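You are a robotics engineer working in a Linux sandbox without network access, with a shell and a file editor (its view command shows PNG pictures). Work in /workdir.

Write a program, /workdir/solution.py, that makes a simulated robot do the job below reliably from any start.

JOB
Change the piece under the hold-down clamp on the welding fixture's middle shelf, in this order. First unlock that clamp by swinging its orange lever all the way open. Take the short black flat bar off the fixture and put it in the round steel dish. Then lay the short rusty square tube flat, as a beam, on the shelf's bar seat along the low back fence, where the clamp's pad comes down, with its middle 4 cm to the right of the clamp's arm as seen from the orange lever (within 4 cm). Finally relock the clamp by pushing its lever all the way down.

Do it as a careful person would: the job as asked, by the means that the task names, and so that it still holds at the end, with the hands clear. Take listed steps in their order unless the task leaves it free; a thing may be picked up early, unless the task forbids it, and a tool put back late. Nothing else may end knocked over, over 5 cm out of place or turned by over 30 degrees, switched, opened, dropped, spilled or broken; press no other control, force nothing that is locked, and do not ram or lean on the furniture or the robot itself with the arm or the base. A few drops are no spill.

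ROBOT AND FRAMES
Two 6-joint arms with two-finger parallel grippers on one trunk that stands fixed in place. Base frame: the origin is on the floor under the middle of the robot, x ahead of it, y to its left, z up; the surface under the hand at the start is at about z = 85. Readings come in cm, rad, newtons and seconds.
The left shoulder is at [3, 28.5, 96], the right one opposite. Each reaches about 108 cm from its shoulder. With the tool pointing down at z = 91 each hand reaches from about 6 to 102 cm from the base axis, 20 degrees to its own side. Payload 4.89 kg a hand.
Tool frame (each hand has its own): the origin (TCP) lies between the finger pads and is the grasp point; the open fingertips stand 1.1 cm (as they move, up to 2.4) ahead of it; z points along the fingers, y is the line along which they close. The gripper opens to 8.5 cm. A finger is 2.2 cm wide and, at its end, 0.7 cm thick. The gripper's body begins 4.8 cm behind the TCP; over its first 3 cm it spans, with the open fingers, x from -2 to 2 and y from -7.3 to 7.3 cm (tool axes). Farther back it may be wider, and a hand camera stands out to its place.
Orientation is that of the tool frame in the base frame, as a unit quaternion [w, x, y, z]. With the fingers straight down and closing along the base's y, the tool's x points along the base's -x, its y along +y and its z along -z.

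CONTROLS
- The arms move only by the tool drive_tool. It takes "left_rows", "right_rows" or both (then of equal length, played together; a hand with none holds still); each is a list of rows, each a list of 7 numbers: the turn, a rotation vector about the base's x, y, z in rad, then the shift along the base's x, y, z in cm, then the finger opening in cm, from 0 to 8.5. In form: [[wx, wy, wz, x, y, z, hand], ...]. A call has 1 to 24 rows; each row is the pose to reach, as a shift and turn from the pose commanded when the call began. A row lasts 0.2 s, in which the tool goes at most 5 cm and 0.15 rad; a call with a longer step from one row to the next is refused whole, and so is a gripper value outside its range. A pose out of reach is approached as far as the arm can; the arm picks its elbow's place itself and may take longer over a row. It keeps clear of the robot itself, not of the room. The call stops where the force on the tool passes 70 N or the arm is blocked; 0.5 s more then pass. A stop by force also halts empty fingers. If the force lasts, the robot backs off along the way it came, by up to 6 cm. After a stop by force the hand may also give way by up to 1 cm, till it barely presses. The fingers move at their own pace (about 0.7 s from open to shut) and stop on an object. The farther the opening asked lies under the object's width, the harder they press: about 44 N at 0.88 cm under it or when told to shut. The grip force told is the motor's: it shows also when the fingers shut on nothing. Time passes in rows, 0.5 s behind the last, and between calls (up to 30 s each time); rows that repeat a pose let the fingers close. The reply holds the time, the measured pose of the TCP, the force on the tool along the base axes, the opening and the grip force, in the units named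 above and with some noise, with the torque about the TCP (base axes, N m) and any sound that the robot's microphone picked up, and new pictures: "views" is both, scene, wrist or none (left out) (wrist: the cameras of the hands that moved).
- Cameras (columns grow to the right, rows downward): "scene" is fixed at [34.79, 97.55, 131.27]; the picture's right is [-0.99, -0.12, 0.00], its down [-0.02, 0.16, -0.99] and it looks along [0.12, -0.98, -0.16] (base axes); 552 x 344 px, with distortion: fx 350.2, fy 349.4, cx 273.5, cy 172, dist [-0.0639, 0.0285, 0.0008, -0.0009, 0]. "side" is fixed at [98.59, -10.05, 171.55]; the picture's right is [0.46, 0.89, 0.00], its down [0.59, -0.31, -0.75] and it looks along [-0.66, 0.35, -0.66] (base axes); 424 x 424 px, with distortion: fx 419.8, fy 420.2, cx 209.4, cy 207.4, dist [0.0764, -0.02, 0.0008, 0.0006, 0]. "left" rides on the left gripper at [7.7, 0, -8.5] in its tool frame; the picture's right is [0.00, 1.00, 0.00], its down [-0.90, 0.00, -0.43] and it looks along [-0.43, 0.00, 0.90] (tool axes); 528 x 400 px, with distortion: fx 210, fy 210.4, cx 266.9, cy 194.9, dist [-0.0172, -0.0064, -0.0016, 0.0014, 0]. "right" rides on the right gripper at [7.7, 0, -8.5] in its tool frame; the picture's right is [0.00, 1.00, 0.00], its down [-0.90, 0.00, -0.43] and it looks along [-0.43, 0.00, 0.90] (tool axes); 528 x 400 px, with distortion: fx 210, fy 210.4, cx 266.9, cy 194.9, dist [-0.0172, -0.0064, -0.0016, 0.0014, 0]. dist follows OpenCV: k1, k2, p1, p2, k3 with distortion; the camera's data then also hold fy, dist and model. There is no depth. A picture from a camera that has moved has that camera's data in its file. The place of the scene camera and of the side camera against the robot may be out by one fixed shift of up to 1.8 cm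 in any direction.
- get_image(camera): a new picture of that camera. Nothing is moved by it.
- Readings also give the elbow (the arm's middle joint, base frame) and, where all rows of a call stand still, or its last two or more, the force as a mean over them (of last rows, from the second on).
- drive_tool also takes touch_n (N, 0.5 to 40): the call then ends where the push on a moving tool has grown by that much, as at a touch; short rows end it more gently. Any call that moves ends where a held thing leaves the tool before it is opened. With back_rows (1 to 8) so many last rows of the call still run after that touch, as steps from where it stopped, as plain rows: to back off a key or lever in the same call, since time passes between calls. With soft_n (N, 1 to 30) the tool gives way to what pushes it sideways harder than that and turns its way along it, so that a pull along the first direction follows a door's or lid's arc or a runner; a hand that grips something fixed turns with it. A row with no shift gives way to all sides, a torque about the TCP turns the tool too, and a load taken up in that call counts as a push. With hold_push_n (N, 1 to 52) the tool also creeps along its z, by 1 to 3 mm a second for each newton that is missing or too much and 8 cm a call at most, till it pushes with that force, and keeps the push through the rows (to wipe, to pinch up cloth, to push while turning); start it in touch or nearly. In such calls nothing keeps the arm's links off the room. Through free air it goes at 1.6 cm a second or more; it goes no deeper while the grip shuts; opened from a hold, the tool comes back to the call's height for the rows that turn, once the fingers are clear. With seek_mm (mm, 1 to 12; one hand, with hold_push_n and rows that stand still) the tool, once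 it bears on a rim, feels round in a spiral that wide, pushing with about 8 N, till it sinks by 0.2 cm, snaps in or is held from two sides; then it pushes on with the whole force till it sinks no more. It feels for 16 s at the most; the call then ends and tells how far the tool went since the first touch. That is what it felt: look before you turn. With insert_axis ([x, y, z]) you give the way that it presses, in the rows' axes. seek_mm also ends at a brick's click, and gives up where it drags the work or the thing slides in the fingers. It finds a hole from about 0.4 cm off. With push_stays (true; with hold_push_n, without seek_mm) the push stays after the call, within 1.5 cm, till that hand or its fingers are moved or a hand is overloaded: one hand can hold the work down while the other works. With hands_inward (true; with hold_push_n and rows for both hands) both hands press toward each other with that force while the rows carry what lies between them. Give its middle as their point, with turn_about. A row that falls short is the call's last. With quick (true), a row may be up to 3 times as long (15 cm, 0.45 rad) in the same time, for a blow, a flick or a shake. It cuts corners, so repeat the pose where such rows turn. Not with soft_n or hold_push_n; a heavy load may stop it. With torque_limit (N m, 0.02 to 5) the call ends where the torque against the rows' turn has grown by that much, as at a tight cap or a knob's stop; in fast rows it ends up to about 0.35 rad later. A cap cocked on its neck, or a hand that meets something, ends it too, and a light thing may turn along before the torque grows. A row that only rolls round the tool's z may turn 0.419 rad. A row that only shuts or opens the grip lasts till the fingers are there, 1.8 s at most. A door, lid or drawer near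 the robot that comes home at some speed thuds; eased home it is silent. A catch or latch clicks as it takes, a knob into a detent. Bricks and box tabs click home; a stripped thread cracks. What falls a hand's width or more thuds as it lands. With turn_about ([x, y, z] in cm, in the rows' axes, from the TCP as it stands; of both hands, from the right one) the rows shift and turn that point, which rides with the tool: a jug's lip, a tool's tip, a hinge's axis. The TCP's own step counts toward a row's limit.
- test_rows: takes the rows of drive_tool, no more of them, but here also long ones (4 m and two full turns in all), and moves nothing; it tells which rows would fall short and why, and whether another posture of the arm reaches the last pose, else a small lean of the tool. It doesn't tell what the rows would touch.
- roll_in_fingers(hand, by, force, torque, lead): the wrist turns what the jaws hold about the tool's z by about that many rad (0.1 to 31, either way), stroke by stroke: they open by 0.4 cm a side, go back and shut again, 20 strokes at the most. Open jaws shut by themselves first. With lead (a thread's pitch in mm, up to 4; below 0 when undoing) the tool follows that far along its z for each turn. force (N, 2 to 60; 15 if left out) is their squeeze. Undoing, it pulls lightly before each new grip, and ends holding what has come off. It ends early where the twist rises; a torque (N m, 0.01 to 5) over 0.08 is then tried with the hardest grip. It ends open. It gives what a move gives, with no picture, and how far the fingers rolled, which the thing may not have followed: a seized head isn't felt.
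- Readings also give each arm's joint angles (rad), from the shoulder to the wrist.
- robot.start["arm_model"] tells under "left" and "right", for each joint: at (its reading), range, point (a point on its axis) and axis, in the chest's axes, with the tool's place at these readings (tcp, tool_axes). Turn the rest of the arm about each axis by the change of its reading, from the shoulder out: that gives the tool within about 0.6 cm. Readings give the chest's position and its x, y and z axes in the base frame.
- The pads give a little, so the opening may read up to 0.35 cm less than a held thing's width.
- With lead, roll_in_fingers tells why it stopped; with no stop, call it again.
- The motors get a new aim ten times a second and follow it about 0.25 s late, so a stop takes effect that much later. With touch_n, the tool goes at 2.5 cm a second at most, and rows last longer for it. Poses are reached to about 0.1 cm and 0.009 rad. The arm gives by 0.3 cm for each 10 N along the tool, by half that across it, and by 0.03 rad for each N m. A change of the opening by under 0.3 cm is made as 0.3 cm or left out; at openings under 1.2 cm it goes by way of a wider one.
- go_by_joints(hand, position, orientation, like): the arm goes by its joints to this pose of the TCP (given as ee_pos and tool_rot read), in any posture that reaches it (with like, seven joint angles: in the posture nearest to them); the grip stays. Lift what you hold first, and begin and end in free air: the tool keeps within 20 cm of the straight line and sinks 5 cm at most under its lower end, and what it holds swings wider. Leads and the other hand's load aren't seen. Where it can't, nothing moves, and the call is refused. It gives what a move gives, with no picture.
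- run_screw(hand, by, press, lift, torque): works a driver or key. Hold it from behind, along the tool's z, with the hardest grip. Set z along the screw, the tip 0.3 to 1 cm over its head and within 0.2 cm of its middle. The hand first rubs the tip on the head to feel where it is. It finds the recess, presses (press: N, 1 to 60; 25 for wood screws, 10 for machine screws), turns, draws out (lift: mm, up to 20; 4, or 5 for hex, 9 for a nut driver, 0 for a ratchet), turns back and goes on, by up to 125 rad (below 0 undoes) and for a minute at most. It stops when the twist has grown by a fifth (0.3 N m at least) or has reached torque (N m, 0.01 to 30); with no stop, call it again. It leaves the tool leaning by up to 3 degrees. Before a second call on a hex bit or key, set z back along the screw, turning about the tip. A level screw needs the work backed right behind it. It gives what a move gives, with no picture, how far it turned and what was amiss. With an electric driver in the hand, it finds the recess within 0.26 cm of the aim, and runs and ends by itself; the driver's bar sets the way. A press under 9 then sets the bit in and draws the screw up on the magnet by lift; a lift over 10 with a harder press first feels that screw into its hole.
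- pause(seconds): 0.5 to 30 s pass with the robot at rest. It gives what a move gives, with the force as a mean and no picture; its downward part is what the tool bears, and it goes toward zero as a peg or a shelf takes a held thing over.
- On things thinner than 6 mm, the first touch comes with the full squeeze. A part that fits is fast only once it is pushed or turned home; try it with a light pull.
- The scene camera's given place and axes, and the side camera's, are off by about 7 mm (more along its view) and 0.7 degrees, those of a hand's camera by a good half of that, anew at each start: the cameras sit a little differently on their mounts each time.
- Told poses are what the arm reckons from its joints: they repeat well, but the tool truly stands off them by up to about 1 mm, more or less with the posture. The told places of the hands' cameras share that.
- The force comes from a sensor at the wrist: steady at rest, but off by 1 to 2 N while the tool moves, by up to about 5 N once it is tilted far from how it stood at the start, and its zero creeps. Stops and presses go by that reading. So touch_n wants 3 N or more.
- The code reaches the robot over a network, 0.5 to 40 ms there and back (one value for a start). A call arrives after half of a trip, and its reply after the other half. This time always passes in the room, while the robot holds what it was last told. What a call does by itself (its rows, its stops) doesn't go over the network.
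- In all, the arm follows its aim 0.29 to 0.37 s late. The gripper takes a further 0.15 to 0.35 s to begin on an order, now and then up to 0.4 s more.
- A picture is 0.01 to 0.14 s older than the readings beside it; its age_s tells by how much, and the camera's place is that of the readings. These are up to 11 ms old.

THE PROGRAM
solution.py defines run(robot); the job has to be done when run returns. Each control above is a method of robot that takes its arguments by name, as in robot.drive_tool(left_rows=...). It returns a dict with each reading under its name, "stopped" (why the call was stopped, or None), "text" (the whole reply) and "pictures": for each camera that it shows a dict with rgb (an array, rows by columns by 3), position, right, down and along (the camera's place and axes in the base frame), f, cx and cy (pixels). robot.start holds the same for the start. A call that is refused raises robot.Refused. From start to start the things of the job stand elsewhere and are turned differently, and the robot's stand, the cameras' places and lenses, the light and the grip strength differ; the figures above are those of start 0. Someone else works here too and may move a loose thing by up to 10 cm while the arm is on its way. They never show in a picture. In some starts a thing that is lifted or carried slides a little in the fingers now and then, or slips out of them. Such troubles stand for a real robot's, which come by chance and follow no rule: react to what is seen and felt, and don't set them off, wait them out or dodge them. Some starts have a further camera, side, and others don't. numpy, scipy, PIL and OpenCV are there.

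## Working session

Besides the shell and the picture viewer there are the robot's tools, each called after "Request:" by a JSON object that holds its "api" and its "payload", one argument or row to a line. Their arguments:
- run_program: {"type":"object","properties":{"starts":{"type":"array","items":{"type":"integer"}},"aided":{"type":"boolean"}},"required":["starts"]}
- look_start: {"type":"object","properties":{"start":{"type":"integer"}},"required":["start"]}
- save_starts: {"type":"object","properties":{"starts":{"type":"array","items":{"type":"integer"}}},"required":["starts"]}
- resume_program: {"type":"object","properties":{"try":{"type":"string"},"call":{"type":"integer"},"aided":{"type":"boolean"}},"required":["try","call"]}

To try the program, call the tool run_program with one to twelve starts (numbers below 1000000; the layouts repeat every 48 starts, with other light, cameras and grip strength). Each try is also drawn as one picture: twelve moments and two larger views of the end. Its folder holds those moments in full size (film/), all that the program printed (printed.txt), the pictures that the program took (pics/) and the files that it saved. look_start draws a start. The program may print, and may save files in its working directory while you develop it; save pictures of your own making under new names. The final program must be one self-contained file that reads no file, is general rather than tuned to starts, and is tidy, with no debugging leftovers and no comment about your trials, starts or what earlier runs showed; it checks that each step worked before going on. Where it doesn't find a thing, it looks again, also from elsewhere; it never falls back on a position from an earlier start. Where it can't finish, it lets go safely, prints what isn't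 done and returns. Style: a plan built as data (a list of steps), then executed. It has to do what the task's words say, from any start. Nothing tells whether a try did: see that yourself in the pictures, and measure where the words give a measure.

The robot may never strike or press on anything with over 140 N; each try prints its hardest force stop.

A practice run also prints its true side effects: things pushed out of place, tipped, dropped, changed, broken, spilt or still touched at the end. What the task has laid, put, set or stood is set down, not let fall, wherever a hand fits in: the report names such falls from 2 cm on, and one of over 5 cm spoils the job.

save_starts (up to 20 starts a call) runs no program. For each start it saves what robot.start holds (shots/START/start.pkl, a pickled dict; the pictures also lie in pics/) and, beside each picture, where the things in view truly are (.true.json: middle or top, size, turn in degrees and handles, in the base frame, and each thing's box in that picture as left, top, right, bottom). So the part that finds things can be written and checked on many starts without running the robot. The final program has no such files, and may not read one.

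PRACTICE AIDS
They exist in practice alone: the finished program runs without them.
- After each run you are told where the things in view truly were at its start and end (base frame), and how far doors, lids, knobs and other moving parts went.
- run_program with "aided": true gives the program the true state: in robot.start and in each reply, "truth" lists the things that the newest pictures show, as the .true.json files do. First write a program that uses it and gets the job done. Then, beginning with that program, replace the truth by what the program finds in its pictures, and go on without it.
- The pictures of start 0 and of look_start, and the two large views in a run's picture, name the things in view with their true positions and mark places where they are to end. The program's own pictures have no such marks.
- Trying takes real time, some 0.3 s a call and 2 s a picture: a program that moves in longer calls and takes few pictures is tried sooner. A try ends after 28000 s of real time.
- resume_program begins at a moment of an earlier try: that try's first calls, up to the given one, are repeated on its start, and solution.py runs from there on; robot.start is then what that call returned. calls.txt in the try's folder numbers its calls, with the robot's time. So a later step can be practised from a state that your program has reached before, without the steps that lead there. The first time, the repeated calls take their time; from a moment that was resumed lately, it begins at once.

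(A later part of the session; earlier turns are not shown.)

```bash
cd /workdir; cat dev/parts/d_moves.py dev/parts/e_eyes.py
```

```text
# ------------------------------------------------------------------ choosing how to move a piece

Hold = namedtuple("Hold", "cost grip width")        # grip: the tool's pose in the piece's frame
Move = namedtuple("Move", "cost arm hold spot")     # spot: the piece's pose at the end
Push = namedtuple("Push", "arm way")                # way: above, behind the piece, pushed, backed off, above

BODY_SPACE = 0.7                        # least space left round all of the arm but the fingers
TAKING_GAP, LEAVING_GAP = 2.2, 1.0      # how much wider than a piece the fingers open round it
PUSH_RUN_UP, PUSH_SLACK = 2.0, 0.4      # a push begins so far off a piece, and moves it so much too little


def make_hold(piece, end, roll, along, lean):
    """A grip along cm from the middle, leaning in over that end, the tips short of the far face."""
    width, depth = piece.size[1:] if roll % 180 == 0 else piece.size[:0:-1]
    angle, short = np.radians(lean), 1.3 if depth > 3 else 0.2
    rise = finger_reach(width) * np.cos(angle) + FINGER_HALF_WIDTH * abs(np.sin(angle)) + short - depth / 2
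    grip = turn("z", end) @ turn("x", roll) @ shift(-along, 0, rise) @ turn("y", -lean) @ DOWN
    return Hold(0.6 * abs(along) + abs(lean) * (0.3 if depth < 2 else 0.08), grip, width)


def holds(piece):
    """The grips that will carry a piece, the firmest first."""
    return sorted((make_hold(piece, *choice) for choice in itertools.product(
        (0, 180), (0, 90, 180, 270), (0, 1.5, 2.5, 3, 3.5, 4, 4.5, 5, -3, -4.5), (0, 10, 23, 27, -10, -20, -35))),
        key=lambda hold: hold.cost)


def ways_to_lie(piece, place, yaws, lean=50):
    """Spots (cost, pose) for a piece on a place; a bar may be left leaning on a long edge, to tip flat."""
    width, height = piece.size[1:]
    poses = [(0.0, shift(z=height / 2))]
    if width > height:
        poses += [(1.0, shift(y=-side * width / 2) @ turn("x", side * lean) @ shift(0, side * width / 2, height / 2))
                  for side in (-1, 1)]
    return [(cost, place @ turn("z", yaw) @ pose @ turn("x", roll))
            for cost, pose in poses for yaw in yaws for roll in range(0, 360, 180 if width > height else 90)]


class Planner:
    """Finds an arm, a grip and a place for the next move of a piece."""

    def __init__(self, room):
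        self.room = room
        self.random = np.random.default_rng(0)
        self.doubt = 0.0        # grows with each failure, so that the same move is not tried for ever

    def whim(self, count=None):
        return self.random.uniform(0, self.doubt, count)

    @staticmethod
    def hold_of(load):
        """The grip in which a piece is held."""
        return Hold(0.0, np.linalg.inv(load.pose), np.abs(load.pose[1, :3]) @ load.size)

    def way_in(self, tool, loaded):
        """Tool poses from free air to the pose in which a piece is taken or left."""
        if not self.room.on_shelf(tool):
            near = shift(z=2.7) @ tool if loaded else tool @ shift(z=-2.7)
            return [shift(z=6.3) @ near, near, tool]
        if tool[2, 2] > -0.5:
            steps = [(-6.5, -4.5, 2.5, 0), (-0.7, -1, 2, 0)] if loaded else [(-5.5, -3, 0, 0)]
        else:
            steps = [(-3.5, -6, 2.2, 10), (-0.7, -1, 2, 2)] if loaded else [(-0.5, -0.5, 6, 7), (0, 0, 1.5, 0)]
        local = self.room.local(tool)
        return [self.room.clamp @ shift(*local[:3, 3] + (x, y, z)) @ turn("y", -tilt) @ shift(*-local[:3, 3]) @ local
                for x, y, z, tilt in steps] + [tool]

    def room_for(self, arm, piece, tools, openings):
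        """For tool poses at a piece: the free space round arm and wrist, or -100 if they will not do."""
        free = self.room.free_at(arm, tools, opening=max(openings), fingers=False, skip=piece.name)
        free[free < BODY_SPACE] = -100
        for opening in openings:
            left = np.flatnonzero(free > 0)
            free[left[self.room.free_at(arm, tools[left], opening=opening, skip=piece.name) < 0.03]] = -100
        return free

    def can_enter(self, arm, piece, hold, tool, opening):
        """Whether the hand can come and go there, both empty and with the piece."""
        load = piece._replace(pose=np.linalg.inv(hold.grip))
        for loaded, width, carried in ((False, opening, None), (True, hold.width, load)):
            way = self.way_in(tool, loaded)
            if (self.room.free_along(arm, way, opening=width, skip=piece.name) < 0
                    or self.room.free_along(arm, way, opening=width, skip=piece.name, fingers=False) < BODY_SPACE
                    or self.room.free_at(arm, way[:1], opening=width, load=carried, skip=piece.name)[0] < BODY_SPACE):
                return False
        return True

    def best_spot(self, arm, piece, hold, spots, start):
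        """The cheapest of the spots (cost, pose) to leave a piece on that is held so, or None."""
        costs, poses = np.array([cost for cost, _ in spots]), np.array([pose for _, pose in spots])
        tools = poses @ hold.grip
        free = self.room_for(arm, piece, tools, (hold.width, hold.width + LEAVING_GAP))
        way = np.linalg.norm((arm.linkage.stances(tools) - arm.linkage.stances(start[None])) * STANCE_WEIGHTS, axis=1)
        costs = costs + 0.02 * way + 0.5 * np.maximum(4 - free, 0) + self.whim(len(costs))
        for index in sorted(np.flatnonzero(free > 0), key=costs.__getitem__)[:6]:
            if self.can_enter(arm, piece, hold, tools[index], hold.width + LEAVING_GAP):
                return Move(costs[index], arm, hold, poses[index])
        return None

    def best_move(self, piece, spots):
        """The cheapest way to carry a piece to one of the spots, or None."""
        best, choices = None, holds(piece)
        tools = np.array([piece.pose @ hold.grip for hold in choices])
        for arm, extra in zip(self.room.arms, (0.0, 3.0)):
            for width in {hold.width for hold in choices}:
                fitting = np.flatnonzero([hold.width == width for hold in choices] & (tools[:, 2, 2] < 0.1))
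                free = self.room_for(arm, piece, tools[fitting], (width, width + TAKING_GAP))
                for index, space in zip(fitting[free > 0], free[free > 0]):
                    hold = choices[index]
                    cost = extra + hold.cost + 0.5 * max(4 - space, 0) + self.whim()
                    if best is not None and cost >= best.cost:
                        continue
                    move = self.best_spot(arm, piece, hold, spots, tools[index])
                    if (move is not None and (best is None or cost + move.cost < best.cost)
                            and self.can_enter(arm, piece, hold, tools[index], width + TAKING_GAP)):
                        best = move._replace(cost=cost + move.cost)
        return best

    def best_push(self, piece, distance):
        """A way for the shut fingers to push a piece by its end, that far to the left; or None."""
        onward = piece.pose[:3, 0] * np.sign(piece.pose[1, 0] * distance)
        end = piece.pose[:3, 3] - onward * piece.size[0] / 2
        low = corners(piece)[:, 2].min()
        frame = (shift(*end[:2], low + 0.75 * (end[2] - low))
                 @ turn("z", np.degrees(np.arctan2(onward[1], onward[0]))))
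        tips = list(itertools.product((-FINGER_HALF_WIDTH, FINGER_HALF_WIDTH), (-0.7, 0.7), [finger_reach(0)]))
        costs, ways = [], []
        for yaw, dip, roll in itertools.product(range(-80, 81, 10), range(0, 76, 15), (0, 90, 180, 270)):
            tool = turn("z", yaw) @ turn("y", 90 + dip) @ turn("z", roll)
            points = apply(tool, tips)
            lead = np.average(points, axis=0, weights=np.exp(points[:, 0] / 0.15))
            tool = shift(-points[:, 0].max(), -lead[1], -points[:, 2].min()) @ tool
            ways.append([frame @ shift(x) @ tool @ shift(z=-back) for x, back in (
                (-PUSH_RUN_UP, 6), (-PUSH_RUN_UP, 0), (abs(distance), 0), (abs(distance) - 1.2, 0), (abs(distance) - 1.2, 6))])
            costs.append(0.01 * abs(yaw) + 0.5 * (lead[2] - points[:, 2].min()))
        ways, ranked = np.array(ways), []
        for arm, extra in zip(self.room.arms, (0.0, 10.0)):
            free = np.min([self.room_for(arm, piece, ways[:, step], [0.0]) for step in range(5)], axis=0)
            ranked += [(extra + costs[index] - min(free[index], 3) + self.whim(), index, arm)
                       for index in np.flatnonzero(free > 0)]
        for _, index, arm in sorted(ranked, key=lambda entry: entry[0]):
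            if self.room.free_along(arm, list(ways[index]), opening=0.0, skip=piece.name) > 0.1:
                return Push(arm, ways[index])
        return None

    def best_relay(self, piece, goal_spots):
        """A move to a place on the table from which the piece can go on to its goal, or None."""
        spots = self.table_spots(piece)
        for _ in range(10):
            move = self.best_move(piece, spots) if spots else None
            if move is None:
                return None
            flat = shift(*move.spot[:3, 3]) @ turn("z", heading(move.spot))
            if self.best_move(piece._replace(pose=resting(piece, flat, TABLE_Z)), goal_spots):
                return move
            spots = [(cost, pose) for cost, pose in spots
                     if gap(pose, move.spot)[0] > 2 or abs(pose[:3, 0] @ move.spot[:3, 0]) < 0.9]
        return None

    def dish_spots(self, piece):
        return ways_to_lie(piece, self.room.dish @ shift(z=DISH_SEAT_Z), range(0, 360, 15), lean=58)

    def seat(self, piece, offset=TUBE_OFFSET):
        """The piece's pose on the seat, that far along the fence from the clamp's arm."""
        width, height = piece.size[1:]
        return self.room.clamp @ shift(FENCE_FACE - 0.17 - width / 2, offset, SHELF_TOP + height / 2) @ turn("z", 90)

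    def seat_spots(self, piece):
        """On the seat; or, for a hand that cannot get over it, short of it, to be pushed on."""
        places = [(0.0, self.seat(piece)), (6.0, self.seat(piece, TUBE_OFFSET - 2.2))]
        return [(cost, pose) for cost, place in places
                for _, pose in ways_to_lie(piece, place @ shift(z=-piece.size[2] / 2), (0, 180))]

    def table_spots(self, piece):
        """Free places on the table."""
        others, spots = self.room.loose_balls(skip=piece.name), []
        for x, y in itertools.product((-19, -14), range(-36, 25, 6)):
            place = self.room.clamp @ shift(x, y, TABLE_TOP)
            space = ball_distance(place[None, :3, 3], others)[0] if len(others) else 20.0
            if space > 10:
                spots.append((0.3 * max(13 - space, 0) + 0.03 * abs(y + 12) + 0.1 * abs(x + 19), place))
        return [(cost + more, pose) for cost, place in sorted(spots, key=lambda spot: spot[0])[:8]
                for more, pose in ways_to_lie(piece, place, range(0, 360, 45))]


# ------------------------------------------------------------------ looking

CAMERA = np.array([7.7, 0.0, -8.5])             # the hand's camera in the tool frame
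SIGHT = np.array([-0.26, 0.0, 0.966])           # its line of sight that passes clear of the fingers

# What to look at (in the clamp's frame), from how far, and the hand's tilt and roll for it.
TABLE_SIGHTS = [((-17, 2, TABLE_TOP), 42, 15, -45), ((-17, -14, TABLE_TOP), 42, 0, 0),
                ((-17, -32, TABLE_TOP), 42, 15, 45)]
SHELF_SIGHTS = [((4, -2, SHELF_TOP), 27, 30, 0), ((4, -2, SHELF_TOP), 27, 30, 90)]
PLATE_SIGHTS = [((5, -13, TABLE_TOP), 36, 45, 0), ((5, 12, TABLE_TOP), 36, 45, 0)]
SEARCHES = [TABLE_SIGHTS, SHELF_SIGHTS, PLATE_SIGHTS]


class Eyes:
    """Takes the cameras to where they can see, and keeps the room up to date."""

    def __init__(self, robot, room):
        self.robot, self.room = robot, room
        self.left, self.right = room.arms
        self.measured = False       # whether the fixture's place is known exactly

    def view(self, spot, distance, tilt=0, roll=0, lean=0, extent=3.0):
        """A picture of a spot in the clamp's frame, from as near to the wished-for side as can be."""
        room = self.room
        point = apply(room.clamp, [spot])[0]
        choices = np.array(list(itertools.product(
            (-15, 0, 15, 30, 45, 60), range(-135, 181, 45), (-40, -20, 0, 20, 40), (1.0, 1.25))))
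        poses = np.tile(np.eye(4), (len(choices), 1, 1))
        poses[:, :3, :3] = (room.clamp[:3, :3] @ Rotation.from_euler(
            "YXZ", choices[:, [0, 2, 1]] * [-1, 1, 1], degrees=True).as_matrix() @ DOWN[:3, :3])
        cameras = point - distance * choices[:, 3:] * (poses[:, :3, :3] @ SIGHT)
        poses[:, :3, 3] = cameras - poses[:, :3, :3] @ CAMERA
        costs = np.abs(choices - [tilt, roll, lean, 1.0]) @ [1.0, 0.4, 1.0, 80.0]
        shares = np.linspace(0.3, 1, 15)[:, None]
        sight = room.fixture_distance(point + shares * (cameras[:, None] - point))
        costs += 40 * np.maximum(extent * (1 - shares[:, 0]) + 0.5 - sight, 0).max(axis=1)
        ranked = []
        for arm, extra in ((self.left, 0), (self.right, 40)):
            free = room.free_at(arm, poses, opening=8.5, load=arm.load)
            ranked += [(costs[index] + extra, index, arm) for index in np.flatnonzero(free > room.MARGIN)]
        for _, index, arm in sorted(ranked, key=lambda entry: entry[0])[:4]:
            arm.opening = 8.5 if arm.load is None else arm.opening
            with suppress(NoWay):
                room.travel(arm, poses[index])
                return arm.look()
        raise NoWay("no camera can be taken to where it should look")

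    def find_fixture(self):
        """Places the clamp roughly, calibrates the hands' cameras on the table, then measures the clamp."""
        room = self.room
        views = [arm.look() for arm in room.arms]
        fixed = [View(self.robot.get_image(camera=name)["pictures"][name])
                 for name in self.robot.start["pictures"] if name not in ("left", "right")]
        room.clamp = spot_clamp(views + fixed)
        for tilt, y in ((25, 20), (25, 0), (10, 35), (45, 15)):
            if room.clamp is None:
                room.travel(self.left, shift(34, y, 142) @ turn("y", -tilt) @ DOWN)
                views.append(self.left.look())
                room.clamp = spot_clamp(views + fixed)
        if room.clamp is None:
            raise Trouble("the middle clamp's orange lever is nowhere to be seen")
        table = self.views(TABLE_SIGHTS)
        room.clamp = calibrate(views + table, room.clamp)
        shelf = self.views(SHELF_SIGHTS)
        clamp = fit_clamp(shelf, room.clamp)
        if clamp is None:
            raise Trouble("the shelf could not be measured")
        room.clamp = clamp
        room.lever = fit_lever(shelf, room.clamp)
        room.dish = find_dish(table, room)
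        self.note(TUBE, find_piece(table, TUBE, room))
        self.note(BAR, find_piece(shelf, BAR, room))
        self.measured = True

    def views(self, sights):
        """Pictures from as many of the sights as can be reached."""
        views = []
        for sight in sights:
            with suppress(NoWay):
                views.append(self.view(*sight))
        return views

    def note(self, piece, seen):
        if seen is None:
            self.room.pieces.pop(piece.name, None)
        else:
            self.room.pieces[piece.name] = seen
        return seen

    def close_view(self, pose, roll=0):
        spot = self.room.local(pose)[:3, 3]
        if spot[2] > SHELF_TOP - 3:
            return self.view(spot + (0, -1, 0), 24, tilt=15, roll=90 - roll)
        return self.view(spot, 27, roll=roll, extent=6.0)

    def locate(self, piece):
        """Looks at a piece where it was last seen, and searches for it if it is not there."""
        room = self.room
        known = room.pieces.get(piece.name)
        if known is not None:
            views = [self.close_view(known.pose)]
            if room.in_dish(known.pose):
                room.dish = find_dish(views, room)
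            seen = find_piece(views, piece, room, known)
            if seen is not None and gap(seen.pose, known.pose)[0] < 5:
                return self.note(piece, seen)
        self.note(piece, None)
        for search in SEARCHES:
            seen = find_piece(self.views(search), piece, room)
            if seen is not None:
                self.note(piece, seen)
                views = [self.close_view(seen.pose, roll) for roll in (0, 45)]
                if self.note(piece, find_piece(views, piece, room, seen)):
                    return room.pieces[piece.name]
        raise Trouble(f"the {piece.name} is nowhere to be seen")

    def locate_dish(self):
        room = self.room
        if room.dish is not None:
            room.dish = find_dish([self.close_view(room.dish)], room)
        if room.dish is None:
            room.dish = find_dish(self.views(TABLE_SIGHTS), room)
        if room.dish is None:
            raise Trouble("the dish is nowhere to be seen")

    def lever_angle(self):
        room = self.room
        for roll, lean in ((90, 20), (45, 0), (-45, -20)):
            room.lever = fit_lever([self.view((-5, 0, 1), 26, tilt=30, roll=roll, lean=lean)], room.clamp)
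            if room.lever is not None:
                return room.lever
        raise Trouble("the lever's angle could not be seen")
```

```bash
cd /workdir; cat dev/parts/f_job.py dev/parts/z_log.py dev/parts/z_check.py dev/parts/z_oracle.py
```

```text
# ------------------------------------------------------------------ the job

class Cell:
    """The robot at the fixture, and what it can do there."""

    def __init__(self, robot):
        self.room = Room([Arm(robot, "left"), Arm(robot, "right")])
        self.eyes, self.planner = Eyes(robot, self.room), Planner(self.room)

    # ---- the lever

    def lever_grip(self, angle, tilt):
        return (self.room.clamp @ turn("y", angle) @ shift(-10.5, 0, HANDLE_MIDDLE[2])
                @ turn("y", -tilt) @ DOWN @ shift(z=-0.3))

    def choose_lever_grip(self):
        """The arm, and the hand's tilt against the lever, that leave most room all through the swing."""
        options = []
        for (extra, arm), tilt in itertools.product(enumerate(self.room.arms), range(48, 91, 6)):
            ends = [self.lever_grip(angle, tilt) @ shift(z=-7) for angle in (LEVER_SHUT, LEVER_OPEN)]
            arc = [self.lever_grip(angle, tilt) for angle in np.linspace(LEVER_SHUT - 5, LEVER_OPEN + 5, 9)]
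            free = self.room.free_along(arm, ends[:1] + arc + ends[1:], opening=4.0, boxes=FIXTURE_BOXES)
            if free > BODY_SPACE:
                options.append((10 * extra + 0.05 * abs(tilt - 60) - min(free, 2.0), tilt, arm))
        if not options:
            raise Trouble("the lever is out of reach")
        _, tilt, arm = min(options, key=lambda option: option[0])
        return arm, tilt

    def swing_lever(self, goal):
        """Grips the orange handle and takes it round its pivot until it bears on its stop."""
        room = self.room
        start, (arm, tilt) = room.lever, self.choose_lever_grip()
        onward = 1 if goal == LEVER_OPEN else -1

        def arc(first, last):
            return lambda shares: np.array([self.lever_grip(first + share * (last - first), tilt)
                                            for share in shares])

        arm.opening = 4.0
        room.travel(arm, self.lever_grip(start, tilt) @ shift(z=-7))
        room.lever = None
        try:
            if arm.feel(self.lever_grip(start, tilt)):
                raise Trouble("the hand touched something on its way to the lever")
            arm.set_fingers(0.0)
            if abs(arm.width - HANDLE_SIZE[1]) > 0.5:
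                raise Trouble("the fingers did not close on the lever")
            near = goal - 4 * onward
            if (near - start) * onward > 0 and arm.feel_along(arc(start, near), 40.0, 0.5):
                raise Trouble("the lever is too stiff to go on")
            arm.feel_along(arc(near, goal + 6 * onward), 12.0, 0.1)
        finally:
            arm.set_fingers(4.0)
            arm.feel(arm.aim @ shift(z=-7), 15.0)

    def lever_is(self, goal):
        return (self.eyes.lever_angle() if self.room.lever is None else self.room.lever) == goal

    # ---- the pieces

    def take(self, piece, move):
        """Closes the fingers on a piece; returns the piece as last seen."""
        room, arm, hold = self.room, move.arm, move.hold
        way = self.planner.way_in(piece.pose @ hold.grip, loaded=False)
        arm.opening = hold.width + TAKING_GAP
        room.travel(arm, way[0])
        if way[0][2, 2] < -0.5:
            seen = self.eyes.note(piece, find_piece([arm.look()], piece, room, piece))
            if seen is None or gap(seen.pose, piece.pose)[0] > 1.0 or gap(seen.pose, piece.pose)[1] > 8:
                raise Trouble(f"the {piece.name} is not where it was")
            piece, way = seen, self.planner.way_in(seen.pose @ hold.grip, loaded=False)
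            arm.glide(way[0])
        try:
            if any(arm.feel(pose) for pose in way[1:]):
                raise Trouble(f"the hand touched something on its way to the {piece.name}")
            arm.set_fingers(0.0)
            if not hold.width - 0.45 < arm.width < hold.width + 0.3:
                raise Trouble(f"the fingers did not close squarely on the {piece.name}")
        except Trouble:
            self.let_go(arm, hold.width + TAKING_GAP, way[-1])
            raise
        return piece

    def let_go(self, arm, opening, tool):
        """Opens the fingers and draws the empty hand out from its place at a piece."""
        arm.load = None
        arm.set_fingers(opening)
        for pose in self.planner.way_in(tool, loaded=False)[-2::-1]:
            arm.feel(pose, 15.0)

    def push(self, piece, push):
        """Pushes a piece along the shelf with the shut fingers."""
        arm, (above, behind, pushed, backed_off, clear) = push
        arm.opening = 0.0
        self.room.travel(arm, above)
        if arm.feel(behind):
            arm.feel(above, 15.0)
            raise Trouble(f"the hand touched something on its way to the {piece.name}")
        arm.feel(pushed, 15.0, 0.3)
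        way = (arm.pose - behind)[:3, 3]
        moved = way * (1 - PUSH_RUN_UP / max(np.linalg.norm(way), PUSH_RUN_UP))
        self.eyes.note(piece, piece._replace(pose=shift(*moved) @ piece.pose))
        short = shift(*(arm.pose - pushed)[:3, 3])
        for pose in (backed_off, clear):
            arm.feel(short @ pose, 15.0)

    def lift(self, piece, move):
        arm = move.arm
        piece = self.take(piece, move)
        self.eyes.note(piece, None)
        arm.load = piece._replace(pose=np.linalg.inv(move.hold.grip))
        self.draw_out(arm, piece.pose @ move.hold.grip)

    def draw_out(self, arm, tool):
        for pose in self.planner.way_in(tool, loaded=True)[-2::-1]:
            if arm.feel(pose, 25.0):
                raise Trouble(f"the {arm.load.name} caught on something or slipped")

    def set_down(self, move):
        """Carries the piece in the hand to its spot and lowers it until it is borne."""
        room, planner, arm, spot = self.room, self.planner, move.arm, move.spot
        name = arm.load.name
        room.travel(arm, planner.way_in(spot @ np.linalg.inv(arm.load.pose), loaded=True)[0])
        view = arm.look()
        arm.load = fit_held(view, arm.load)
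        if not room.on_shelf(spot):
            before, room.dish = room.dish, find_dish([view], room) if room.in_dish(spot) else room.dish
            if room.dish is None or gap(before, room.dish)[0] > 1.0:
                raise Trouble("the dish is not where it was")
            spot = room.dish @ relative(before, spot)
        tool = spot @ np.linalg.inv(arm.load.pose)
        way = planner.way_in(tool, loaded=True)
        arm.glide(way[0])
        aside = room.clamp[:3, 0] * (-0.6 if room.on_shelf(spot) else 0.0)
        try:
            if any(arm.feel(pose) for pose in way[1:-1]):
                raise Trouble(f"the {name} touched something on its way down")
            if not any(arm.feel(shift(*aside + (0, 0, z)) @ tool, 5.0, 0.12) for z in (0.5, -2.2)):
                raise Trouble(f"nothing bears the {name} where it should lie")
            if arm.pose[2, 3] > tool[2, 3] + 1.2:
                raise Trouble(f"the {name} came to bear too high up")
            if room.on_shelf(spot):
                arm.glide(shift(z=0.15) @ arm.aim)
                arm.feel(shift(*-1.7 * aside) @ arm.aim, 5.0, 0.1)
                arm.glide(shift(*0.15 * aside - (0, 0, 0.1)) @ arm.aim)
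        except Trouble:
            if self.still_holds(arm):
                self.draw_out(arm, tool)
            raise
        self.eyes.note(arm.load, arm.load._replace(pose=arm.pose @ arm.load.pose))
        self.let_go(arm, move.hold.width + LEAVING_GAP, arm.aim)

    def still_holds(self, arm):
        if arm.load is not None:
            arm.play([arm.aim] * 3)
            if arm.width < self.planner.hold_of(arm.load).width - 0.6:
                print(f"The {arm.load.name} slipped out of the {arm.side} hand.")
                arm.load = None
        return arm.load is not None

    def bring(self, piece, spots_for, push_for):
        """Makes the next move that takes a piece toward its goal: a push, or a carry."""
        planner = self.planner
        for arm in self.room.arms:
            if self.still_holds(arm):
                held, hold = arm.load._replace(pose=arm.pose @ arm.load.pose), planner.hold_of(arm.load)
                move = (planner.best_spot(arm, held, hold, spots_for(held), arm.pose)
                        or planner.best_spot(arm, held, hold, planner.table_spots(held), arm.pose))
                if move is None:
                    raise Trouble(f"there is no place to set the {held.name} down")
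                return self.set_down(move)
        piece = self.room.pieces[piece.name]
        spots = spots_for(piece)
        move = planner.best_move(piece, spots)
        distance = push_for(piece, move) if self.room.on_shelf(piece.pose) else 0.0
        push = abs(distance) > 0.5 and planner.best_push(piece, np.clip(distance, -6, 6))
        if push:
            return self.push(piece, push)
        move = move or planner.best_relay(piece, spots)
        if move is None:
            raise Trouble(f"no hand can take the {piece.name} where it lies")
        self.lift(piece, move)
        return self.set_down(move)

    def holding(self):
        return any([self.still_holds(arm) for arm in self.room.arms])

    # ---- the bar

    def bring_bar(self):
        if self.room.dish is None:
            self.eyes.locate_dish()

        def over_the_edge(bar, move):
            """A bar that no hand can get at is pushed until its end stands out over the shelf."""
            return 0.0 if move else min(SHELF_RIGHT + 1.55 - self.room.local(bar.pose)[1, 3], 0.0)

        self.bring(BAR, self.planner.dish_spots, over_the_edge)

    def bar_in_dish(self):
        return not self.holding() and self.room.in_dish(self.eyes.locate(BAR).pose)

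    # ---- the tube

    def seat_error(self, tube):
        """How far the tube is from its place along the fence; None unless it lies flat along it."""
        error = relative(self.planner.seat(TUBE), tube.pose)
        return error[0, 3] if max(np.abs(error[1:3, 3])) < 0.6 and abs(error[0, 0]) > np.cos(np.radians(5)) else None

    def bring_tube(self):
        def along_the_fence(tube, move):
            error = self.seat_error(tube)
            if error is not None:
                return -error - PUSH_SLACK * np.sign(error)
            return 0.0 if move else min(SHELF_RIGHT + 1.55 - self.room.local(tube.pose)[1, 3], 0.0)

        self.bring(TUBE, self.planner.seat_spots, along_the_fence)

    def tube_seated(self):
        error = None if self.holding() else self.seat_error(self.eyes.locate(TUBE))
        return error is not None and abs(error) < 0.9

    # ---- the end

    def withdraw(self):
        for arm in self.room.arms:
            self.room.travel(arm, arm.home)

    def withdrawn(self):
        return all(gap(arm.pose, arm.home)[0] < 2 for arm in self.room.arms)

    def give_up(self):
        """Sets down whatever is held and takes the hands away, as far as that can be done."""
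        for arm in self.room.arms:
            for _ in range(3):
                try:
                    if self.still_holds(arm):
                        self.bring(arm.load, self.planner.table_spots, None)
                    self.room.travel(arm, arm.home)
                    break
                except Trouble as trouble:
                    print(f"While withdrawing: {trouble}.")


Step = namedtuple("Step", "what act done tries")

PLAN = [
    Step("find the fixture", lambda cell: cell.eyes.find_fixture(), lambda cell: cell.eyes.measured, 3),
    Step("unlock the middle clamp", lambda cell: cell.swing_lever(LEVER_OPEN),
         lambda cell: cell.lever_is(LEVER_OPEN), 4),
    Step("put the flat bar in the dish", Cell.bring_bar, Cell.bar_in_dish, 14),
    Step("lay the tube on the bar seat", Cell.bring_tube, Cell.tube_seated, 14),
    Step("relock the middle clamp", lambda cell: cell.swing_lever(LEVER_SHUT),
         lambda cell: cell.lever_is(LEVER_SHUT), 4),
    Step("take the hands away", Cell.withdraw, Cell.withdrawn, 2),
]


def carry_out(cell, step):
    """Checks whether the step is done, and acts while it is not and tries are left."""
    cell.planner.doubt = 0.0
    for left in range(step.tries, -1, -1):
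        try:
            if step.done(cell):
                return True
            if left:
                step.act(cell)
        except Trouble as trouble:
            print(f"Trying to {step.what}: {trouble}.")
            cell.planner.doubt += 0.4
    return False


def run(robot):
    cell = Cell(robot)
    for index, step in enumerate(PLAN):
        if not carry_out(cell, step):
            cell.give_up()
            print("Not done: " + "; ".join(left.what for left in PLAN[index:]) + ".")
            return
        print(f"Done: {step.what}.")


# ================= DEV LOGGING
import pickle as _pk, time as _tm
np.set_printoptions(precision=2, suppress=True, linewidth=200)
import builtins as _bi
def _log(*a):
    with open("log.txt", "a") as f: _bi.print(*a, file=f)
def print(*a):
    _log(*a)
    if not str(a[0]).startswith("Done"): _bi.print(*a)
_T = {}; _VIEWS = []; _ROOM = []; _N = [0]
_NAMES = {"flat bar": "flat bar", "square tube": "rusty tube end"}
class _Spy:
    def __init__(s, robot): s._r = robot; s.last = {}
    def __getattr__(s, k):
        v = getattr(s._r, k)
        if k not in ("drive_tool", "get_image", "pause"): return v
        def f(**kw):
            r = v(**kw); _N[0] += 1; s.reply = r
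            if k == "get_image":
                s.last = {t["name"]: t for t in r.get("truth", [])}; _T.update(s.last)
            else:
                side = "left" if "left_rows" in kw else "right"; s.clock = r["clock"]
                snd = [l for l in r["text"].splitlines() if "sound" in l.lower() or "heard" in l.lower()]
                if r["stopped"] or snd: _log(f"      [{_N[0]}] stop:", (r["stopped"] or "").split(";")[0].replace("the force on the tool changed by as much as was asked", "touch"), snd, "F", r[side + "_ft_force"], "at", _loc(shift(*r[side + "_ee_pos"])))
            return r
        return f
def _loc(p): return _ROOM[0].local(p)[:3, 3] if _ROOM[0].clamp is not None else p[:3, 3]
def _wrap(cls, name, after):
    old = getattr(cls, name)
    def new(self, *a, **k):
        r = old(self, *a, **k); after(self, r, *a, **k); return r
    setattr(cls, name, new)
def _st(a): return f"[{_N[0]}] {a.side} at {_loc(a.pose)} err {a.pose[:3,3]-a.aim[:3,3]} F {a.force} w {a.width}"
_wrap(Arm, "feel_along", lambda a, r, *x, **k: _log("    feel", r, _st(a)))
_wrap(Arm, "set_fingers", lambda a, r, o: _log("    fingers", round(o, 2), _st(a), "ff", a.robot.reply[a.side + "_finger_force"]))
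_wrap(Room, "travel", lambda s, r, a, t: _log("    travel", _st(a), "z", a.pose[:3, 2], "clk", a.robot.clock))
def _look(a, v):
    v.truth = dict(a.robot.last); v.call = _N[0]
    _VIEWS.append(dict(call=_N[0], side=a.side, pic={k: x for k, x in a.robot.reply["pictures"][a.side].items()}, tool=v.tool, opening=a.width,
                       load=None if a.load is None else tuple(a.load), truth=v.truth, known=dict(_T), lever=_ROOM[0].lever))
    _pk.dump(_VIEWS[-1], open(f"view_{_N[0]:03d}.pkl", "wb"))
    _log(f"    look [{_N[0]}]")
_wrap(Arm, "look", _look)
def _mv(s, r, piece, *a, **k):
    if r: _log("   PLAN", piece.name, r.arm.side, "grip", r.hold.grip[:3, 3], "z", r.hold.grip[:3, 2], "spot", _loc(r.spot))
_wrap(Planner, "best_relay", _mv)
def _pu(s, r, piece, d):
    _log("    PUSH", piece.name, _loc(piece.pose), round(d, 2), r and (r.arm.side, "z", r.way[0][:3, 2], "x", r.way[0][:3, 0]))
_wrap(Planner, "best_push", _pu)
def _ro(s, r, a, t):
    if r is not None and len(r) > 2: _log("    route", np.round(np.array(r)[:, :3] - (s.clamp[:3, 3] if s.clamp is not None else 0)).astype(int).tolist())
_wrap(Room, "route", _ro)
for _n in ("lift",):
    def _mk(n, old):
        def new(self, piece, move):
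            _log("   ", n.upper(), piece.name, _loc(piece.pose), move.arm.side, "grip", move.hold.grip[:3, 3], "z", move.hold.grip[:3, 2], "spot", _loc(move.spot))
            return old(self, piece, move)
        return new
    setattr(Cell, _n, _mk(_n, getattr(Cell, _n)))
_wrap(Cell, "__init__", lambda s, r, robot: _ROOM.append(s.room))
_run = run
def run(robot):
    spy = _Spy(robot); t = _tm.process_time()
    _run(spy)
    print("clock", spy.clock, "calls", _N[0], "cpu", round(_tm.process_time() - t, 1))


# ================= DEV CHECK
def _tr(views, name):
    for v in views[::-1]:
        if name in getattr(v, "truth", {}): return v.truth[name]
def _chk(name, after):
    old = globals()[name]
    def new(*a, **k):
        r = old(*a, **k)
        try: after(r, *a, **k)
        except Exception as e: _log("    checkfail", name, repr(e))
        return r
    globals()[name] = new
def _piv(): return np.array(_T["middle clamp lever"]["pivot"]) if "middle clamp lever" in _T else np.full(3, np.nan)
_chk("spot_clamp", lambda r, v: _log("  V spot", None if r is None else r[:3, 3] - _piv()))
_chk("fit_clamp", lambda r, v, c: _log("  V clamp", None if r is None else (r[:3, 3] - _piv(), round(heading(r), 2)), np.array(DEBUG["clamp"])))
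_chk("fit_lever", lambda r, v, c: _log("  V lever", r, np.array(DEBUG["lever"]), "true", (_tr(v, "middle clamp lever") or {}).get("now")))
def _cd(r, v, room):
    t = _tr(v, "steel parts dish"); e = None if r is None or t is None else r[:2, 3] - t["centre"][:2]
    _log("  V dish", "BAD" if t and (e is None or np.hypot(*e) > .4) else "", None if r is None else _loc(r), "err", e, np.array([s for p, s in DEBUG["dish"]]))
_chk("find_dish", _cd)
def _cp(r, v, piece, room, guess=None):
    t = _tr(v, _NAMES[piece.name]); e = None; F = DEBUG["piece"]
    if r is not None and t is not None:
        d = relative(shift(*t["centre"]) @ turn("z", t["yaw"]), r.pose); e = np.array([*d[:3, 3], (heading(d) + 90) % 180 - 90])
    _log("  V piece", "BAD" if t and (e is None or np.abs(e[:3]).max() > .4 or abs(e[3]) > 4) else "", piece.name, None if r is None else (_loc(r.pose), round(heading(r.pose))), "err", e,
         np.array([F[0][0]] + [s for s, p in F if gap(p, F[0][1])[0] > 1][:1]) if F else None, "true", t and (_loc(shift(*t["centre"])), t["yaw"], t["tilt"]))
_chk("find_piece", _cp)
def _ch(r, v, load):
    t = _tr([v], _NAMES[load.name]); e = t and r.pose[:3, 3] - relative(v.tool, shift(*t["centre"]))[:3, 3]
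    _log("  V held", "BAD" if t and np.abs(e).max() > .35 else "", load.name, "moved", (r.pose - load.pose)[:3, 3], round(gap(r.pose, load.pose)[1], 1), "err", e, np.array(DEBUG["held"]))
_chk("fit_held", _ch)


# ================= DEV ORACLE
def _seen(views, name):
    for v in views[::-1]:
        if name in getattr(v, "truth", {}): return v.truth[name]
def spot_clamp(views): return shift(*_T["middle clamp lever"]["pivot"]) if "middle clamp lever" in _T else None
def calibrate(views, clamp): return clamp
def fit_clamp(views, rough): return rough
def fit_lever(views, clamp):
    t = _seen(views, "middle clamp lever"); _log("    lever", t and t["now"])
    if t is None: return None
    return LEVER_OPEN if t["now"] > 56 else LEVER_SHUT if t["now"] < 2 else t["now"]
def find_dish(views, room):
    t = _seen(views, "steel parts dish")
    return t and shift(*t["centre"][:2], TABLE_Z)
def find_piece(views, piece, room, guess=None):
    t = _seen(views, _NAMES[piece.name]); _log("    true", piece.name, t and (_loc(shift(*t["centre"])), t["yaw"], t["tilt"]))
    if t is None: return None
    pose = shift(*t["centre"]) @ turn("z", t["yaw"])
    if piece.name == BAR.name and 70 < t["tilt"] < 110: pose = pose @ turn("x", 90)
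    if guess is not None:
        pose = min((pose @ turn("z", e) @ turn("x", r) for e in (0, 180) for r in ((0, 180) if piece.name == BAR.name else (0, 90, 180, 270))), key=lambda p: gap(p, guess.pose)[1])
    low = corners(piece._replace(pose=pose))[:, 2].min()
    for z in (85.0, 112.3):
        if abs(low - z) < 0.08: pose = resting(piece, pose, z)
    return piece._replace(pose=pose)
def fit_held(view, load):
    t = _seen([view], _NAMES[load.name])
    if t is None: _log("    held: not seen"); return load
    c = relative(view.tool, shift(*t["centre"]))[:3, 3]
    _log("    held", c, "nominal", load.pose[:3, 3], "yaw", t["yaw"], "tilt", t["tilt"], t["foot_top_z"])
    pose = load.pose.copy(); pose[[0, 2], 3] = c[[0, 2]]
    return load._replace(pose=pose)
```

Request:
{"api": "run_program", "payload": {
  "starts": [1],
  "aided": true
}}

```text
start 1: the program ran to its end; ended at 250 s after 99 calls; force stops 0; side effects: none; picture: runs/017_start1/film.png
truly, at the start (base frame, cm): middle clamp lever middle [47.8, 13.8, 116.8], turned to -0.0 degrees (shut 0.0, open 58.0); flat bar middle [64.0, 10.0, 112.9], turned -90.0 degrees; steel parts dish middle [33.0, -8.5, 87.1], turned 17.0 degrees; rusty tube end middle [40.8, 18.6, 86.3], turned -148.0 degrees; crossbar seat top [65.4, 15.1, 112.3], turned -90.0 degrees; right clamp bar middle [61.3, -16.0, 138.7], turned to 0.0 degrees (shut -1.0, open 82.0); right push clamp plunger middle [66.1, -15.6, 133.5], slid to 0.0 (shut -0.1, open 1.4); right push clamp lever middle [64.7, -23.6, 133.5], turned to 0.0 degrees (shut 0.0, open 98.0); right clamp lever middle [62.9, -29.5, 138.7], turned to -0.0 degrees (shut 0.0, open 58.0); middle clamp bar middle [61.4, 13.8, 118.2], turned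 to -0.0 degrees (shut -1.0, open 82.0); left clamp bar middle [61.3, 46.2, 138.1], turned to 0.0 degrees (shut -1.0, open 82.0); left push clamp lever middle [62.1, 48.6, 133.6], turned to 98.0 degrees (shut 0.0, open 98.0); left push clamp plunger middle [66.1, 47.0, 133.6], slid to 1.21 (shut -0.1, open 1.4); foot plate middle [65.9, -12.6, 104.8], turned -90.0 degrees
truly, at the end (base frame, cm): middle clamp lever middle [47.8, 13.8, 116.8], turned to -0.0 degrees (shut 0.0, open 58.0); flat bar middle [33.0, -8.5, 87.4], turned -60.0 degrees; steel parts dish middle [33.0, -8.5, 87.1], turned 17.0 degrees; rusty tube end middle [65.3, 9.8, 113.6], turned -90.0 degrees; crossbar seat top [65.4, 15.1, 112.3], turned -90.0 degrees; left clamp bar middle [61.3, 46.2, 138.1], turned to -0.0 degrees (shut -1.0, open 82.0); left push clamp lever middle [62.1, 48.6, 133.6], turned to 98.0 degrees (shut 0.0, open 98.0); left clamp lever middle [62.9, 59.7, 138.1], turned to 0.0 degrees (shut 0.0, open 58.0); right clamp lever middle [62.9, -29.5, 138.7], turned to 0.0 degrees (shut 0.0, open 58.0); right push clamp lever middle [64.7, -23.6, 133.5], turned to 0.0 degrees (shut 0.0, open 98.0); foot plate middle [32.4, -50.0, 91.3], turned -90.0 degrees; right clamp bar middle [61.3, -16.0, 138.7], turned to -0.0 degrees (shut -1.0, open 82.0); foot plate middle [33.3, -50.2, 90.7], turned -90.0 degrees; foot plate middle [33.0, -50.2, 90.1], turned -90.0 degrees; foot plate middle [65.4, 41.8, 104.8], turned -90.0 degrees; foot plate middle [32.5, -50.1, 89.5], turned -88.0 degrees
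truly, parts that move: middle clamp lever turns from 0 (shut) to 58 (open) degrees: -0 at the start, -0 to 57.6 on the way, -0 at the end; right clamp bar turns from -1 (shut) to 82 (open) degrees: 0 at the start, 0 to 0 on the way, -0 at the end; right push clamp plunger slides from -1 (shut) to 14 (open) mm: 0 at the start, 0 to 0 on the way, -0 at the end; right push clamp lever turns from 0 (shut) to 98 (open) degrees: 0 at the start, 0 to 0 on the way, 0 at the end; right clamp lever turns from 0 (shut) to 58 (open) degrees: -0 at the start, -0 to -0 on the way, 0 at the end; middle clamp bar turns from -1 (shut) to 82 (open) degrees: -0 at the start, -0 to 78.7 on the way, 0 at the end; left clamp bar turns from -1 (shut) to 82 (open) degrees: 0 at the start, 0 to 0 on the way, -0 at the end; left push clamp lever turns from 0 (shut) to 98 (open) degrees: 98 at the start, 98 to 98 on the way, 98 at the end
clock 250.3 calls 99 cpu 37.5
```

```bash
cd /workdir; cat runs/017_start1/log.txt | cut -c1-260
```

```text
    look [1]
    look [2]
  V spot [-0.38 -0.35  0.  ]
    travel [5] right at [-21.5 -61.5  14.9] err [ 0.02 -0.05  0.  ] F [ 0.3  0.5 -0.1] w 8.53 z [-0.  0. -1.] clk 4.6
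    travel [6] left at [-27.48   4.28  -3.7 ] err [0.02 0.   0.01] F [-0.6  0.5  0.9] w 8.53 z [ 0.26 -0.   -0.97] clk 7.4
    look [7]
    travel [8] left at [-20.26 -13.99  -2.03] err [-0.04  0.01 -0.  ] F [ 0.2 -0.2  0.3] w 8.53 z [-0. -0. -1.] clk 10.6
    look [9]
    travel [10] left at [-25.3  -35.22  -3.16] err [ 0.   -0.   -0.04] F [-0.5  0.8  1.1] w 8.53 z [ 0.25  0.   -0.97] clk 15.5
    look [11]
    travel [12] left at [-3.6  -8.01  7.87] err [0.07 0.   0.02] F [-1.   0.9  1.1] w 8.53 z [ 0.47  0.34 -0.81] clk 20.7
    look [13]
    travel [14] left at [-4.85 -1.33  8.47] err [-0.05 -0.01  0.04] F [-1.6  1.1  0.7] w 8.53 z [ 0.5   0.   -0.87] clk 25.7
    look [15]
  V clamp (array([0.03, 0.12, 0.  ]), np.float64(-0.03)) [0.76 0.56]
  V lever 0.0 [0.97 0.5 ] true -0.0
  V dish  [-22.08 -22.42 -34.1 ] err [-0.17  0.01] [0.69 0.69 0.66]
  V piece  square tube (array([-14.14,   4.66, -32.85]), 32) err [ 0.01  0.01 -0.05 -0.25] [0.56 0.29] true (array([-14.13,   4.68, -32.8 ]), -148.0, 0)
  V piece  flat bar (array([ 9.01, -3.77, -6.2 ]), 90) err [-0.14 -0.07 -0.    0.39] [0.45 0.37] true (array([ 9.07, -3.91, -6.2 ]), -90.0, 0)
Done: find the fixture.
    route [[-5, -2, 8], [-8, 0, 6], [-17, 0, 1]]
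    travel [17] left at [-16.8   -0.05   0.91] err [ 0.02 -0.05 -0.04] F [-3.2  1.7  0.9] w 4.05 z [ 0.86 -0.   -0.5 ] clk 50.0
    feel False [18] left at [-10.79  -0.01  -2.56] err [-0.03 -0.01 -0.01] F [-3.29  1.13  1.05] w 4.05
    fingers 0.0 [20] left at [-10.76  -0.12  -2.56] err [ 0.   -0.12 -0.01] F [-2.85 -1.93  1.29] w 1.15 ff 23.9
    feel False [21] left at [-8.54 -0.11  7.13] err [-0.15 -0.11 -0.08] F [-4.06 -2.81  0.33] w 1.15
      [22] stop: stopped in row 18 (left hand): touch [] F [-1.1, -4.0, -0.6] at [-7.81 -0.12  7.8 ]
    feel True [22] left at [-7.81 -0.12  7.8 ] err [0. 0. 0.] F [-1.1 -4.  -0.6] w 1.15
    fingers 4.0 [24] left at [-7.81 -0.12  7.8 ] err [0. 0. 0.] F [ 0.03 -0.2   0.68] w 4.05 ff 0.0
    feel False [25] left at [-7.56  0.03 14.77] err [ 0.01  0.12 -0.03] F [-0.03 -0.18  0.25] w 4.05
    travel [26] left at [-12.96  -4.82  14.83] err [ 0.   -0.02  0.03] F [-1.2  0.8  0.5] w 8.53 z [ 0.47  0.34 -0.81] clk 78.5
    look [27]
  V lever 58.0 [ 0.93 57.  ] true 57.6
Done: unlock the middle clamp.
    travel [28] left at [ 3.7  -4.84 13.62] err [-0.01  0.03  0.04] F [-0.8  0.4  0.4] w 8.53 z [ 0.27  0.   -0.96] clk 81.2
    look [29]
  V piece  flat bar (array([ 8.87, -3.99, -6.2 ]), 91) err [ 0.08 -0.2  -0.    1.05] [0.43 0.34] true (array([ 9.07, -3.91, -6.2 ]), -90.0, 0)
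    LIFT flat bar [ 8.87 -3.99 -6.2 ] left grip [-3.5   0.    1.93] z [ 0.  0. -1.] spot [-22.08 -22.42 -31.5 ]
    travel [30] left at [ 8.45 -8.    1.72] err [ 0.01 -0.01 -0.01] F [-0.6  0.6  0.5] w 5.4 z [ 0.11  0.   -0.99] clk 84.3
    look [31]
  V piece  flat bar (array([ 8.92, -3.78, -6.2 ]), 90) err [-0.13 -0.15 -0.    0.41] [0.5 0.3] true (array([ 9.07, -3.91, -6.2 ]), -90.0, 0)
    feel False [33] left at [ 9.   -7.3  -2.74] err [ 0.05 -0.02  0.03] F [-0.1  -0.1   0.38] w 5.4
    feel False [34] left at [ 8.97 -7.29 -4.29] err [ 0.02 -0.01 -0.02] F [0.18 0.04 0.5 ] w 5.4
    fingers 0.0 [36] left at [ 8.98 -7.29 -4.27] err [ 0.03 -0.01 -0.  ] F [ 0.67 -0.13  0.77] w 3.2 ff 24.0
    feel False [37] left at [ 8.28 -8.3  -2.28] err [ 0.03 -0.02 -0.01] F [-0.32  0.23 -3.48] w 3.2
    feel False [38] left at [  5.48 -13.25  -2.1 ] err [ 0.03  0.03 -0.03] F [-0.71  0.57 -3.14] w 3.2
    route [[5, -13, -2], [2, -13, -1], [-7, -13, 0], [-14, -22, -13], [-20, -25, -21]]
    travel [42] left at [-20.3  -25.5  -20.54] err [ 0.03 -0.04  0.03] F [ 0.  -0.2 -3.2] w 3.2 z [ 0.01  0.   -1.  ] clk 110.3
    look [43]
  V held  flat bar moved [0.06 0.   0.34] 7.9 err [-0.14  0.04 -0.08] [0.67 0.38]
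  V dish  [-22.05 -22.46 -34.1 ] err [-0.13 -0.03] [0.59 0.32 0.35]
    feel False [45] left at [-20.2  -25.73 -26.98] err [-0.01 -0.05  0.04] F [ 0.38  0.09 -2.94] w 3.2
    feel False [46] left at [-20.14 -25.74 -29.18] err [ 0.05 -0.06  0.04] F [ 0.04  0.26 -2.72] w 3.2
      [47] stop: stopped in row 7 (left hand): touch [] F [0.5, 0.8, -2.0] at [-20.16 -25.64 -29.74]
    feel True [47] left at [-20.16 -25.64 -29.74] err [0. 0. 0.] F [ 0.5  0.8 -2. ] w 3.2
    fingers 4.2 [49] left at [-20.16 -25.74 -29.71] err [0. 0. 0.] F [-0.01  0.27  0.9 ] w 4.15 ff 0.2
    feel False [50] left at [-20.04 -25.89 -27.09] err [-0.05  0.07 -0.03] F [-0.01  0.24  0.46] w 4.15
    feel False [51] left at [-20.02 -25.91 -20.78] err [-0.03  0.05 -0.02] F [0.1  0.34 0.46] w 4.15
    travel [53] left at [-21.27 -22.5  -13.97] err [ 0.06 -0.07 -0.02] F [-0.2  0.4  0.3] w 8.47 z [ 0. -0. -1.] clk 139.4
    look [54]
  V dish  [-21.96 -22.44 -34.1 ] err [-0.05 -0.01] [0.76 0.76 0.76]
  V piece  flat bar (array([-21.97, -22.34, -31.9 ]), 121) err [-0.1  -0.01 -0.2   0.73] [0.59 0.48] true (array([-21.91, -22.43, -31.7 ]), -60.0, 2)
Done: put the flat bar in the dish.
    travel [55] left at [-18.12   4.69 -15.67] err [-0.09  0.03  0.02] F [-0.4  0.1  0.4] w 8.47 z [ 0.26  0.   -0.97] clk 145.9
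    look [56]
  V piece  square tube (array([-14.24,   4.83, -32.85]), 32) err [ 0.01 -0.19 -0.05 -0.05] [0.53 0.36] true (array([-14.13,   4.68, -32.8 ]), -148.0, 0)
    LIFT square tube [-14.24   4.83 -32.85] left grip [-3.    0.    1.34] z [ 0.  0. -1.] spot [10.48 -4.   -5.55]
    travel [57] left at [-16.79   3.21 -22.5 ] err [-0.   -0.02  0.01] F [0.1 0.1 0.7] w 4.67 z [-0.  0. -1.] clk 150.1
    look [58]
  V piece  square tube (array([-14.25,   4.83, -32.85]), 32) err [ 0.02 -0.2  -0.05 -0.01] [0.53 0.31] true (array([-14.13,   4.68, -32.8 ]), -148.0, 0)
    feel False [60] left at [-16.73   3.27 -28.8 ] err [0.06 0.03 0.01] F [-0.17  0.42  0.67] w 4.67
    feel False [61] left at [-16.73   3.24 -31.55] err [ 0.06  0.   -0.04] F [ 0.02 -0.17  0.78] w 4.67
    fingers 0.0 [63] left at [-16.74   3.24 -31.54] err [ 0.05  0.   -0.03] F [-0.32  0.02  1.34] w 2.55 ff 24.3
    feel False [64] left at [-16.78   3.24 -28.84] err [ 0.01  0.   -0.03] F [-0.41  0.19 -1.47] w 2.55
    feel False [65] left at [-16.82   3.26 -22.54] err [-0.03  0.02 -0.03] F [-0.11  0.21 -1.77] w 2.55
    route [[-17, 3, -23], [-16, -14, -20], [-13, -10, -4], [-6, -11, -1], [7, -13, -2]]
    travel [70] left at [  7.05 -12.96  -2.04] err [ 0.07  0.04 -0.03] F [-0.8  0.3 -1.7] w 2.55 z [ 0.18  0.   -0.98] clk 183.5
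    look [71]
  V held  square tube moved [-0.06  0.    0.04] 0.3 err [-0.12  0.    0.08] [0.74 0.66]
    feel False [73] left at [ 9.87 -8.   -2.21] err [ 0.09  0.07 -0.01] F [-0.72 -0.08 -1.34] w 2.55
    feel False [74] left at [ 9.99 -7.08 -3.64] err [ 0.11 -0.01  0.06] F [-0.28 -0.02 -1.19] w 2.55
      [75] stop: stopped in row 8 (left hand): touch [] F [0.0, -0.4, 0.7] at [ 9.97 -7.08 -4.18]
    feel True [75] left at [ 9.97 -7.08 -4.18] err [0. 0. 0.] F [ 0.  -0.4  0.7] w 2.55
      [77] stop: stopped in row 9 (left hand): touch [] F [-1.6, 0.0, -1.0] at [10.48 -7.1  -4.03]
    feel True [77] left at [10.48 -7.1  -4.03] err [0. 0. 0.] F [-1.6  0.  -1. ] w 2.55
    fingers 3.5 [80] left at [10.39 -7.09 -4.14] err [0. 0. 0.] F [-0.58 -0.23  0.46] w 3.48 ff 0.0
    feel False [81] left at [10.4  -7.08 -2.61] err [0.01 0.02 0.02] F [-0.18  0.2   0.13] w 3.48
    feel False [82] left at [ 9.92 -7.6   1.89] err [ 0.03 -0.    0.02] F [-0.82  0.33  0.16] w 3.48
    travel [83] left at [ 5.08 -5.08 14.29] err [-0.01  0.04  0.  ] F [-1.   0.6  0.1] w 8.47 z [ 0.26  0.01 -0.97] clk 209.0
    look [84]
  V piece  square tube (array([10.25, -4.07, -5.55]), 89) err [-0.04 -0.12 -0.05 -0.8 ] [0.51 0.31] true (array([10.37, -4.11, -5.5 ]), -90.0, 0)
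Done: lay the tube on the bar seat.
    route [[5, -5, 14], [0, -2, 15], [-8, 0, 15]]
    travel [86] left at [-8.06  0.04 14.76] err [ 0.05  0.04 -0.01] F [-0.3 -0.1  0.4] w 4.05 z [ 0.04  0.   -1.  ] clk 215.2
    feel False [87] left at [-7.87 -0.02  7.77] err [-0.   -0.02 -0.  ] F [-0.3   0.17  0.6 ] w 4.05
    fingers 0.0 [89] left at [-7.87 -0.11  7.76] err [-0.   -0.11 -0.01] F [-0.29 -3.22  0.33] w 1.15 ff 23.9
    feel False [90] left at [-10.92  -0.12  -1.63] err [-0.01 -0.12  0.16] F [-2.75 -2.8   5.49] w 1.15
      [91] stop: stopped in row 18 (left hand): touch [] F [-3.0, -2.2, 1.0] at [-10.81  -0.13  -2.59]
    feel True [91] left at [-10.81  -0.13  -2.59] err [0. 0. 0.] F [-3.  -2.2  1. ] w 1.15
    fingers 4.0 [93] left at [-10.8   -0.03  -2.57] err [0. 0. 0.] F [-3.48  1.4   1.15] w 4.0 ff 0.0
    feel False [94] left at [-17.09   0.04   0.52] err [-0.02  0.08 -0.02] F [-3.2   1.58  0.66] w 4.05
    route [[-17, 0, 1], [-16, -2, 5], [-13, -5, 15]]
    travel [96] left at [-12.98  -4.85  14.77] err [-0.02 -0.05 -0.03] F [-1.7  1.   0.3] w 8.53 z [ 0.47  0.34 -0.81] clk 243.9
    look [97]
  V lever 0.0 [0.94 0.  ] true -0.0
Done: relock the middle clamp.
    travel [98] left at [-21.92  34.02  14.92] err [ 0.03 -0.05  0.02] F [-0.2  0.1  0.5] w 8.53 z [ 0. -0. -1.] clk 249.3
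    travel [99] right at [-21.89 -61.95  14.91] err [ 0.   -0.02  0.01] F [ 0.2  0.5 -0.2] w 8.53 z [-0.  0. -1.] clk 250.3
Done: take the hands away.
clock 250.3 calls 99 cpu 37.5
```

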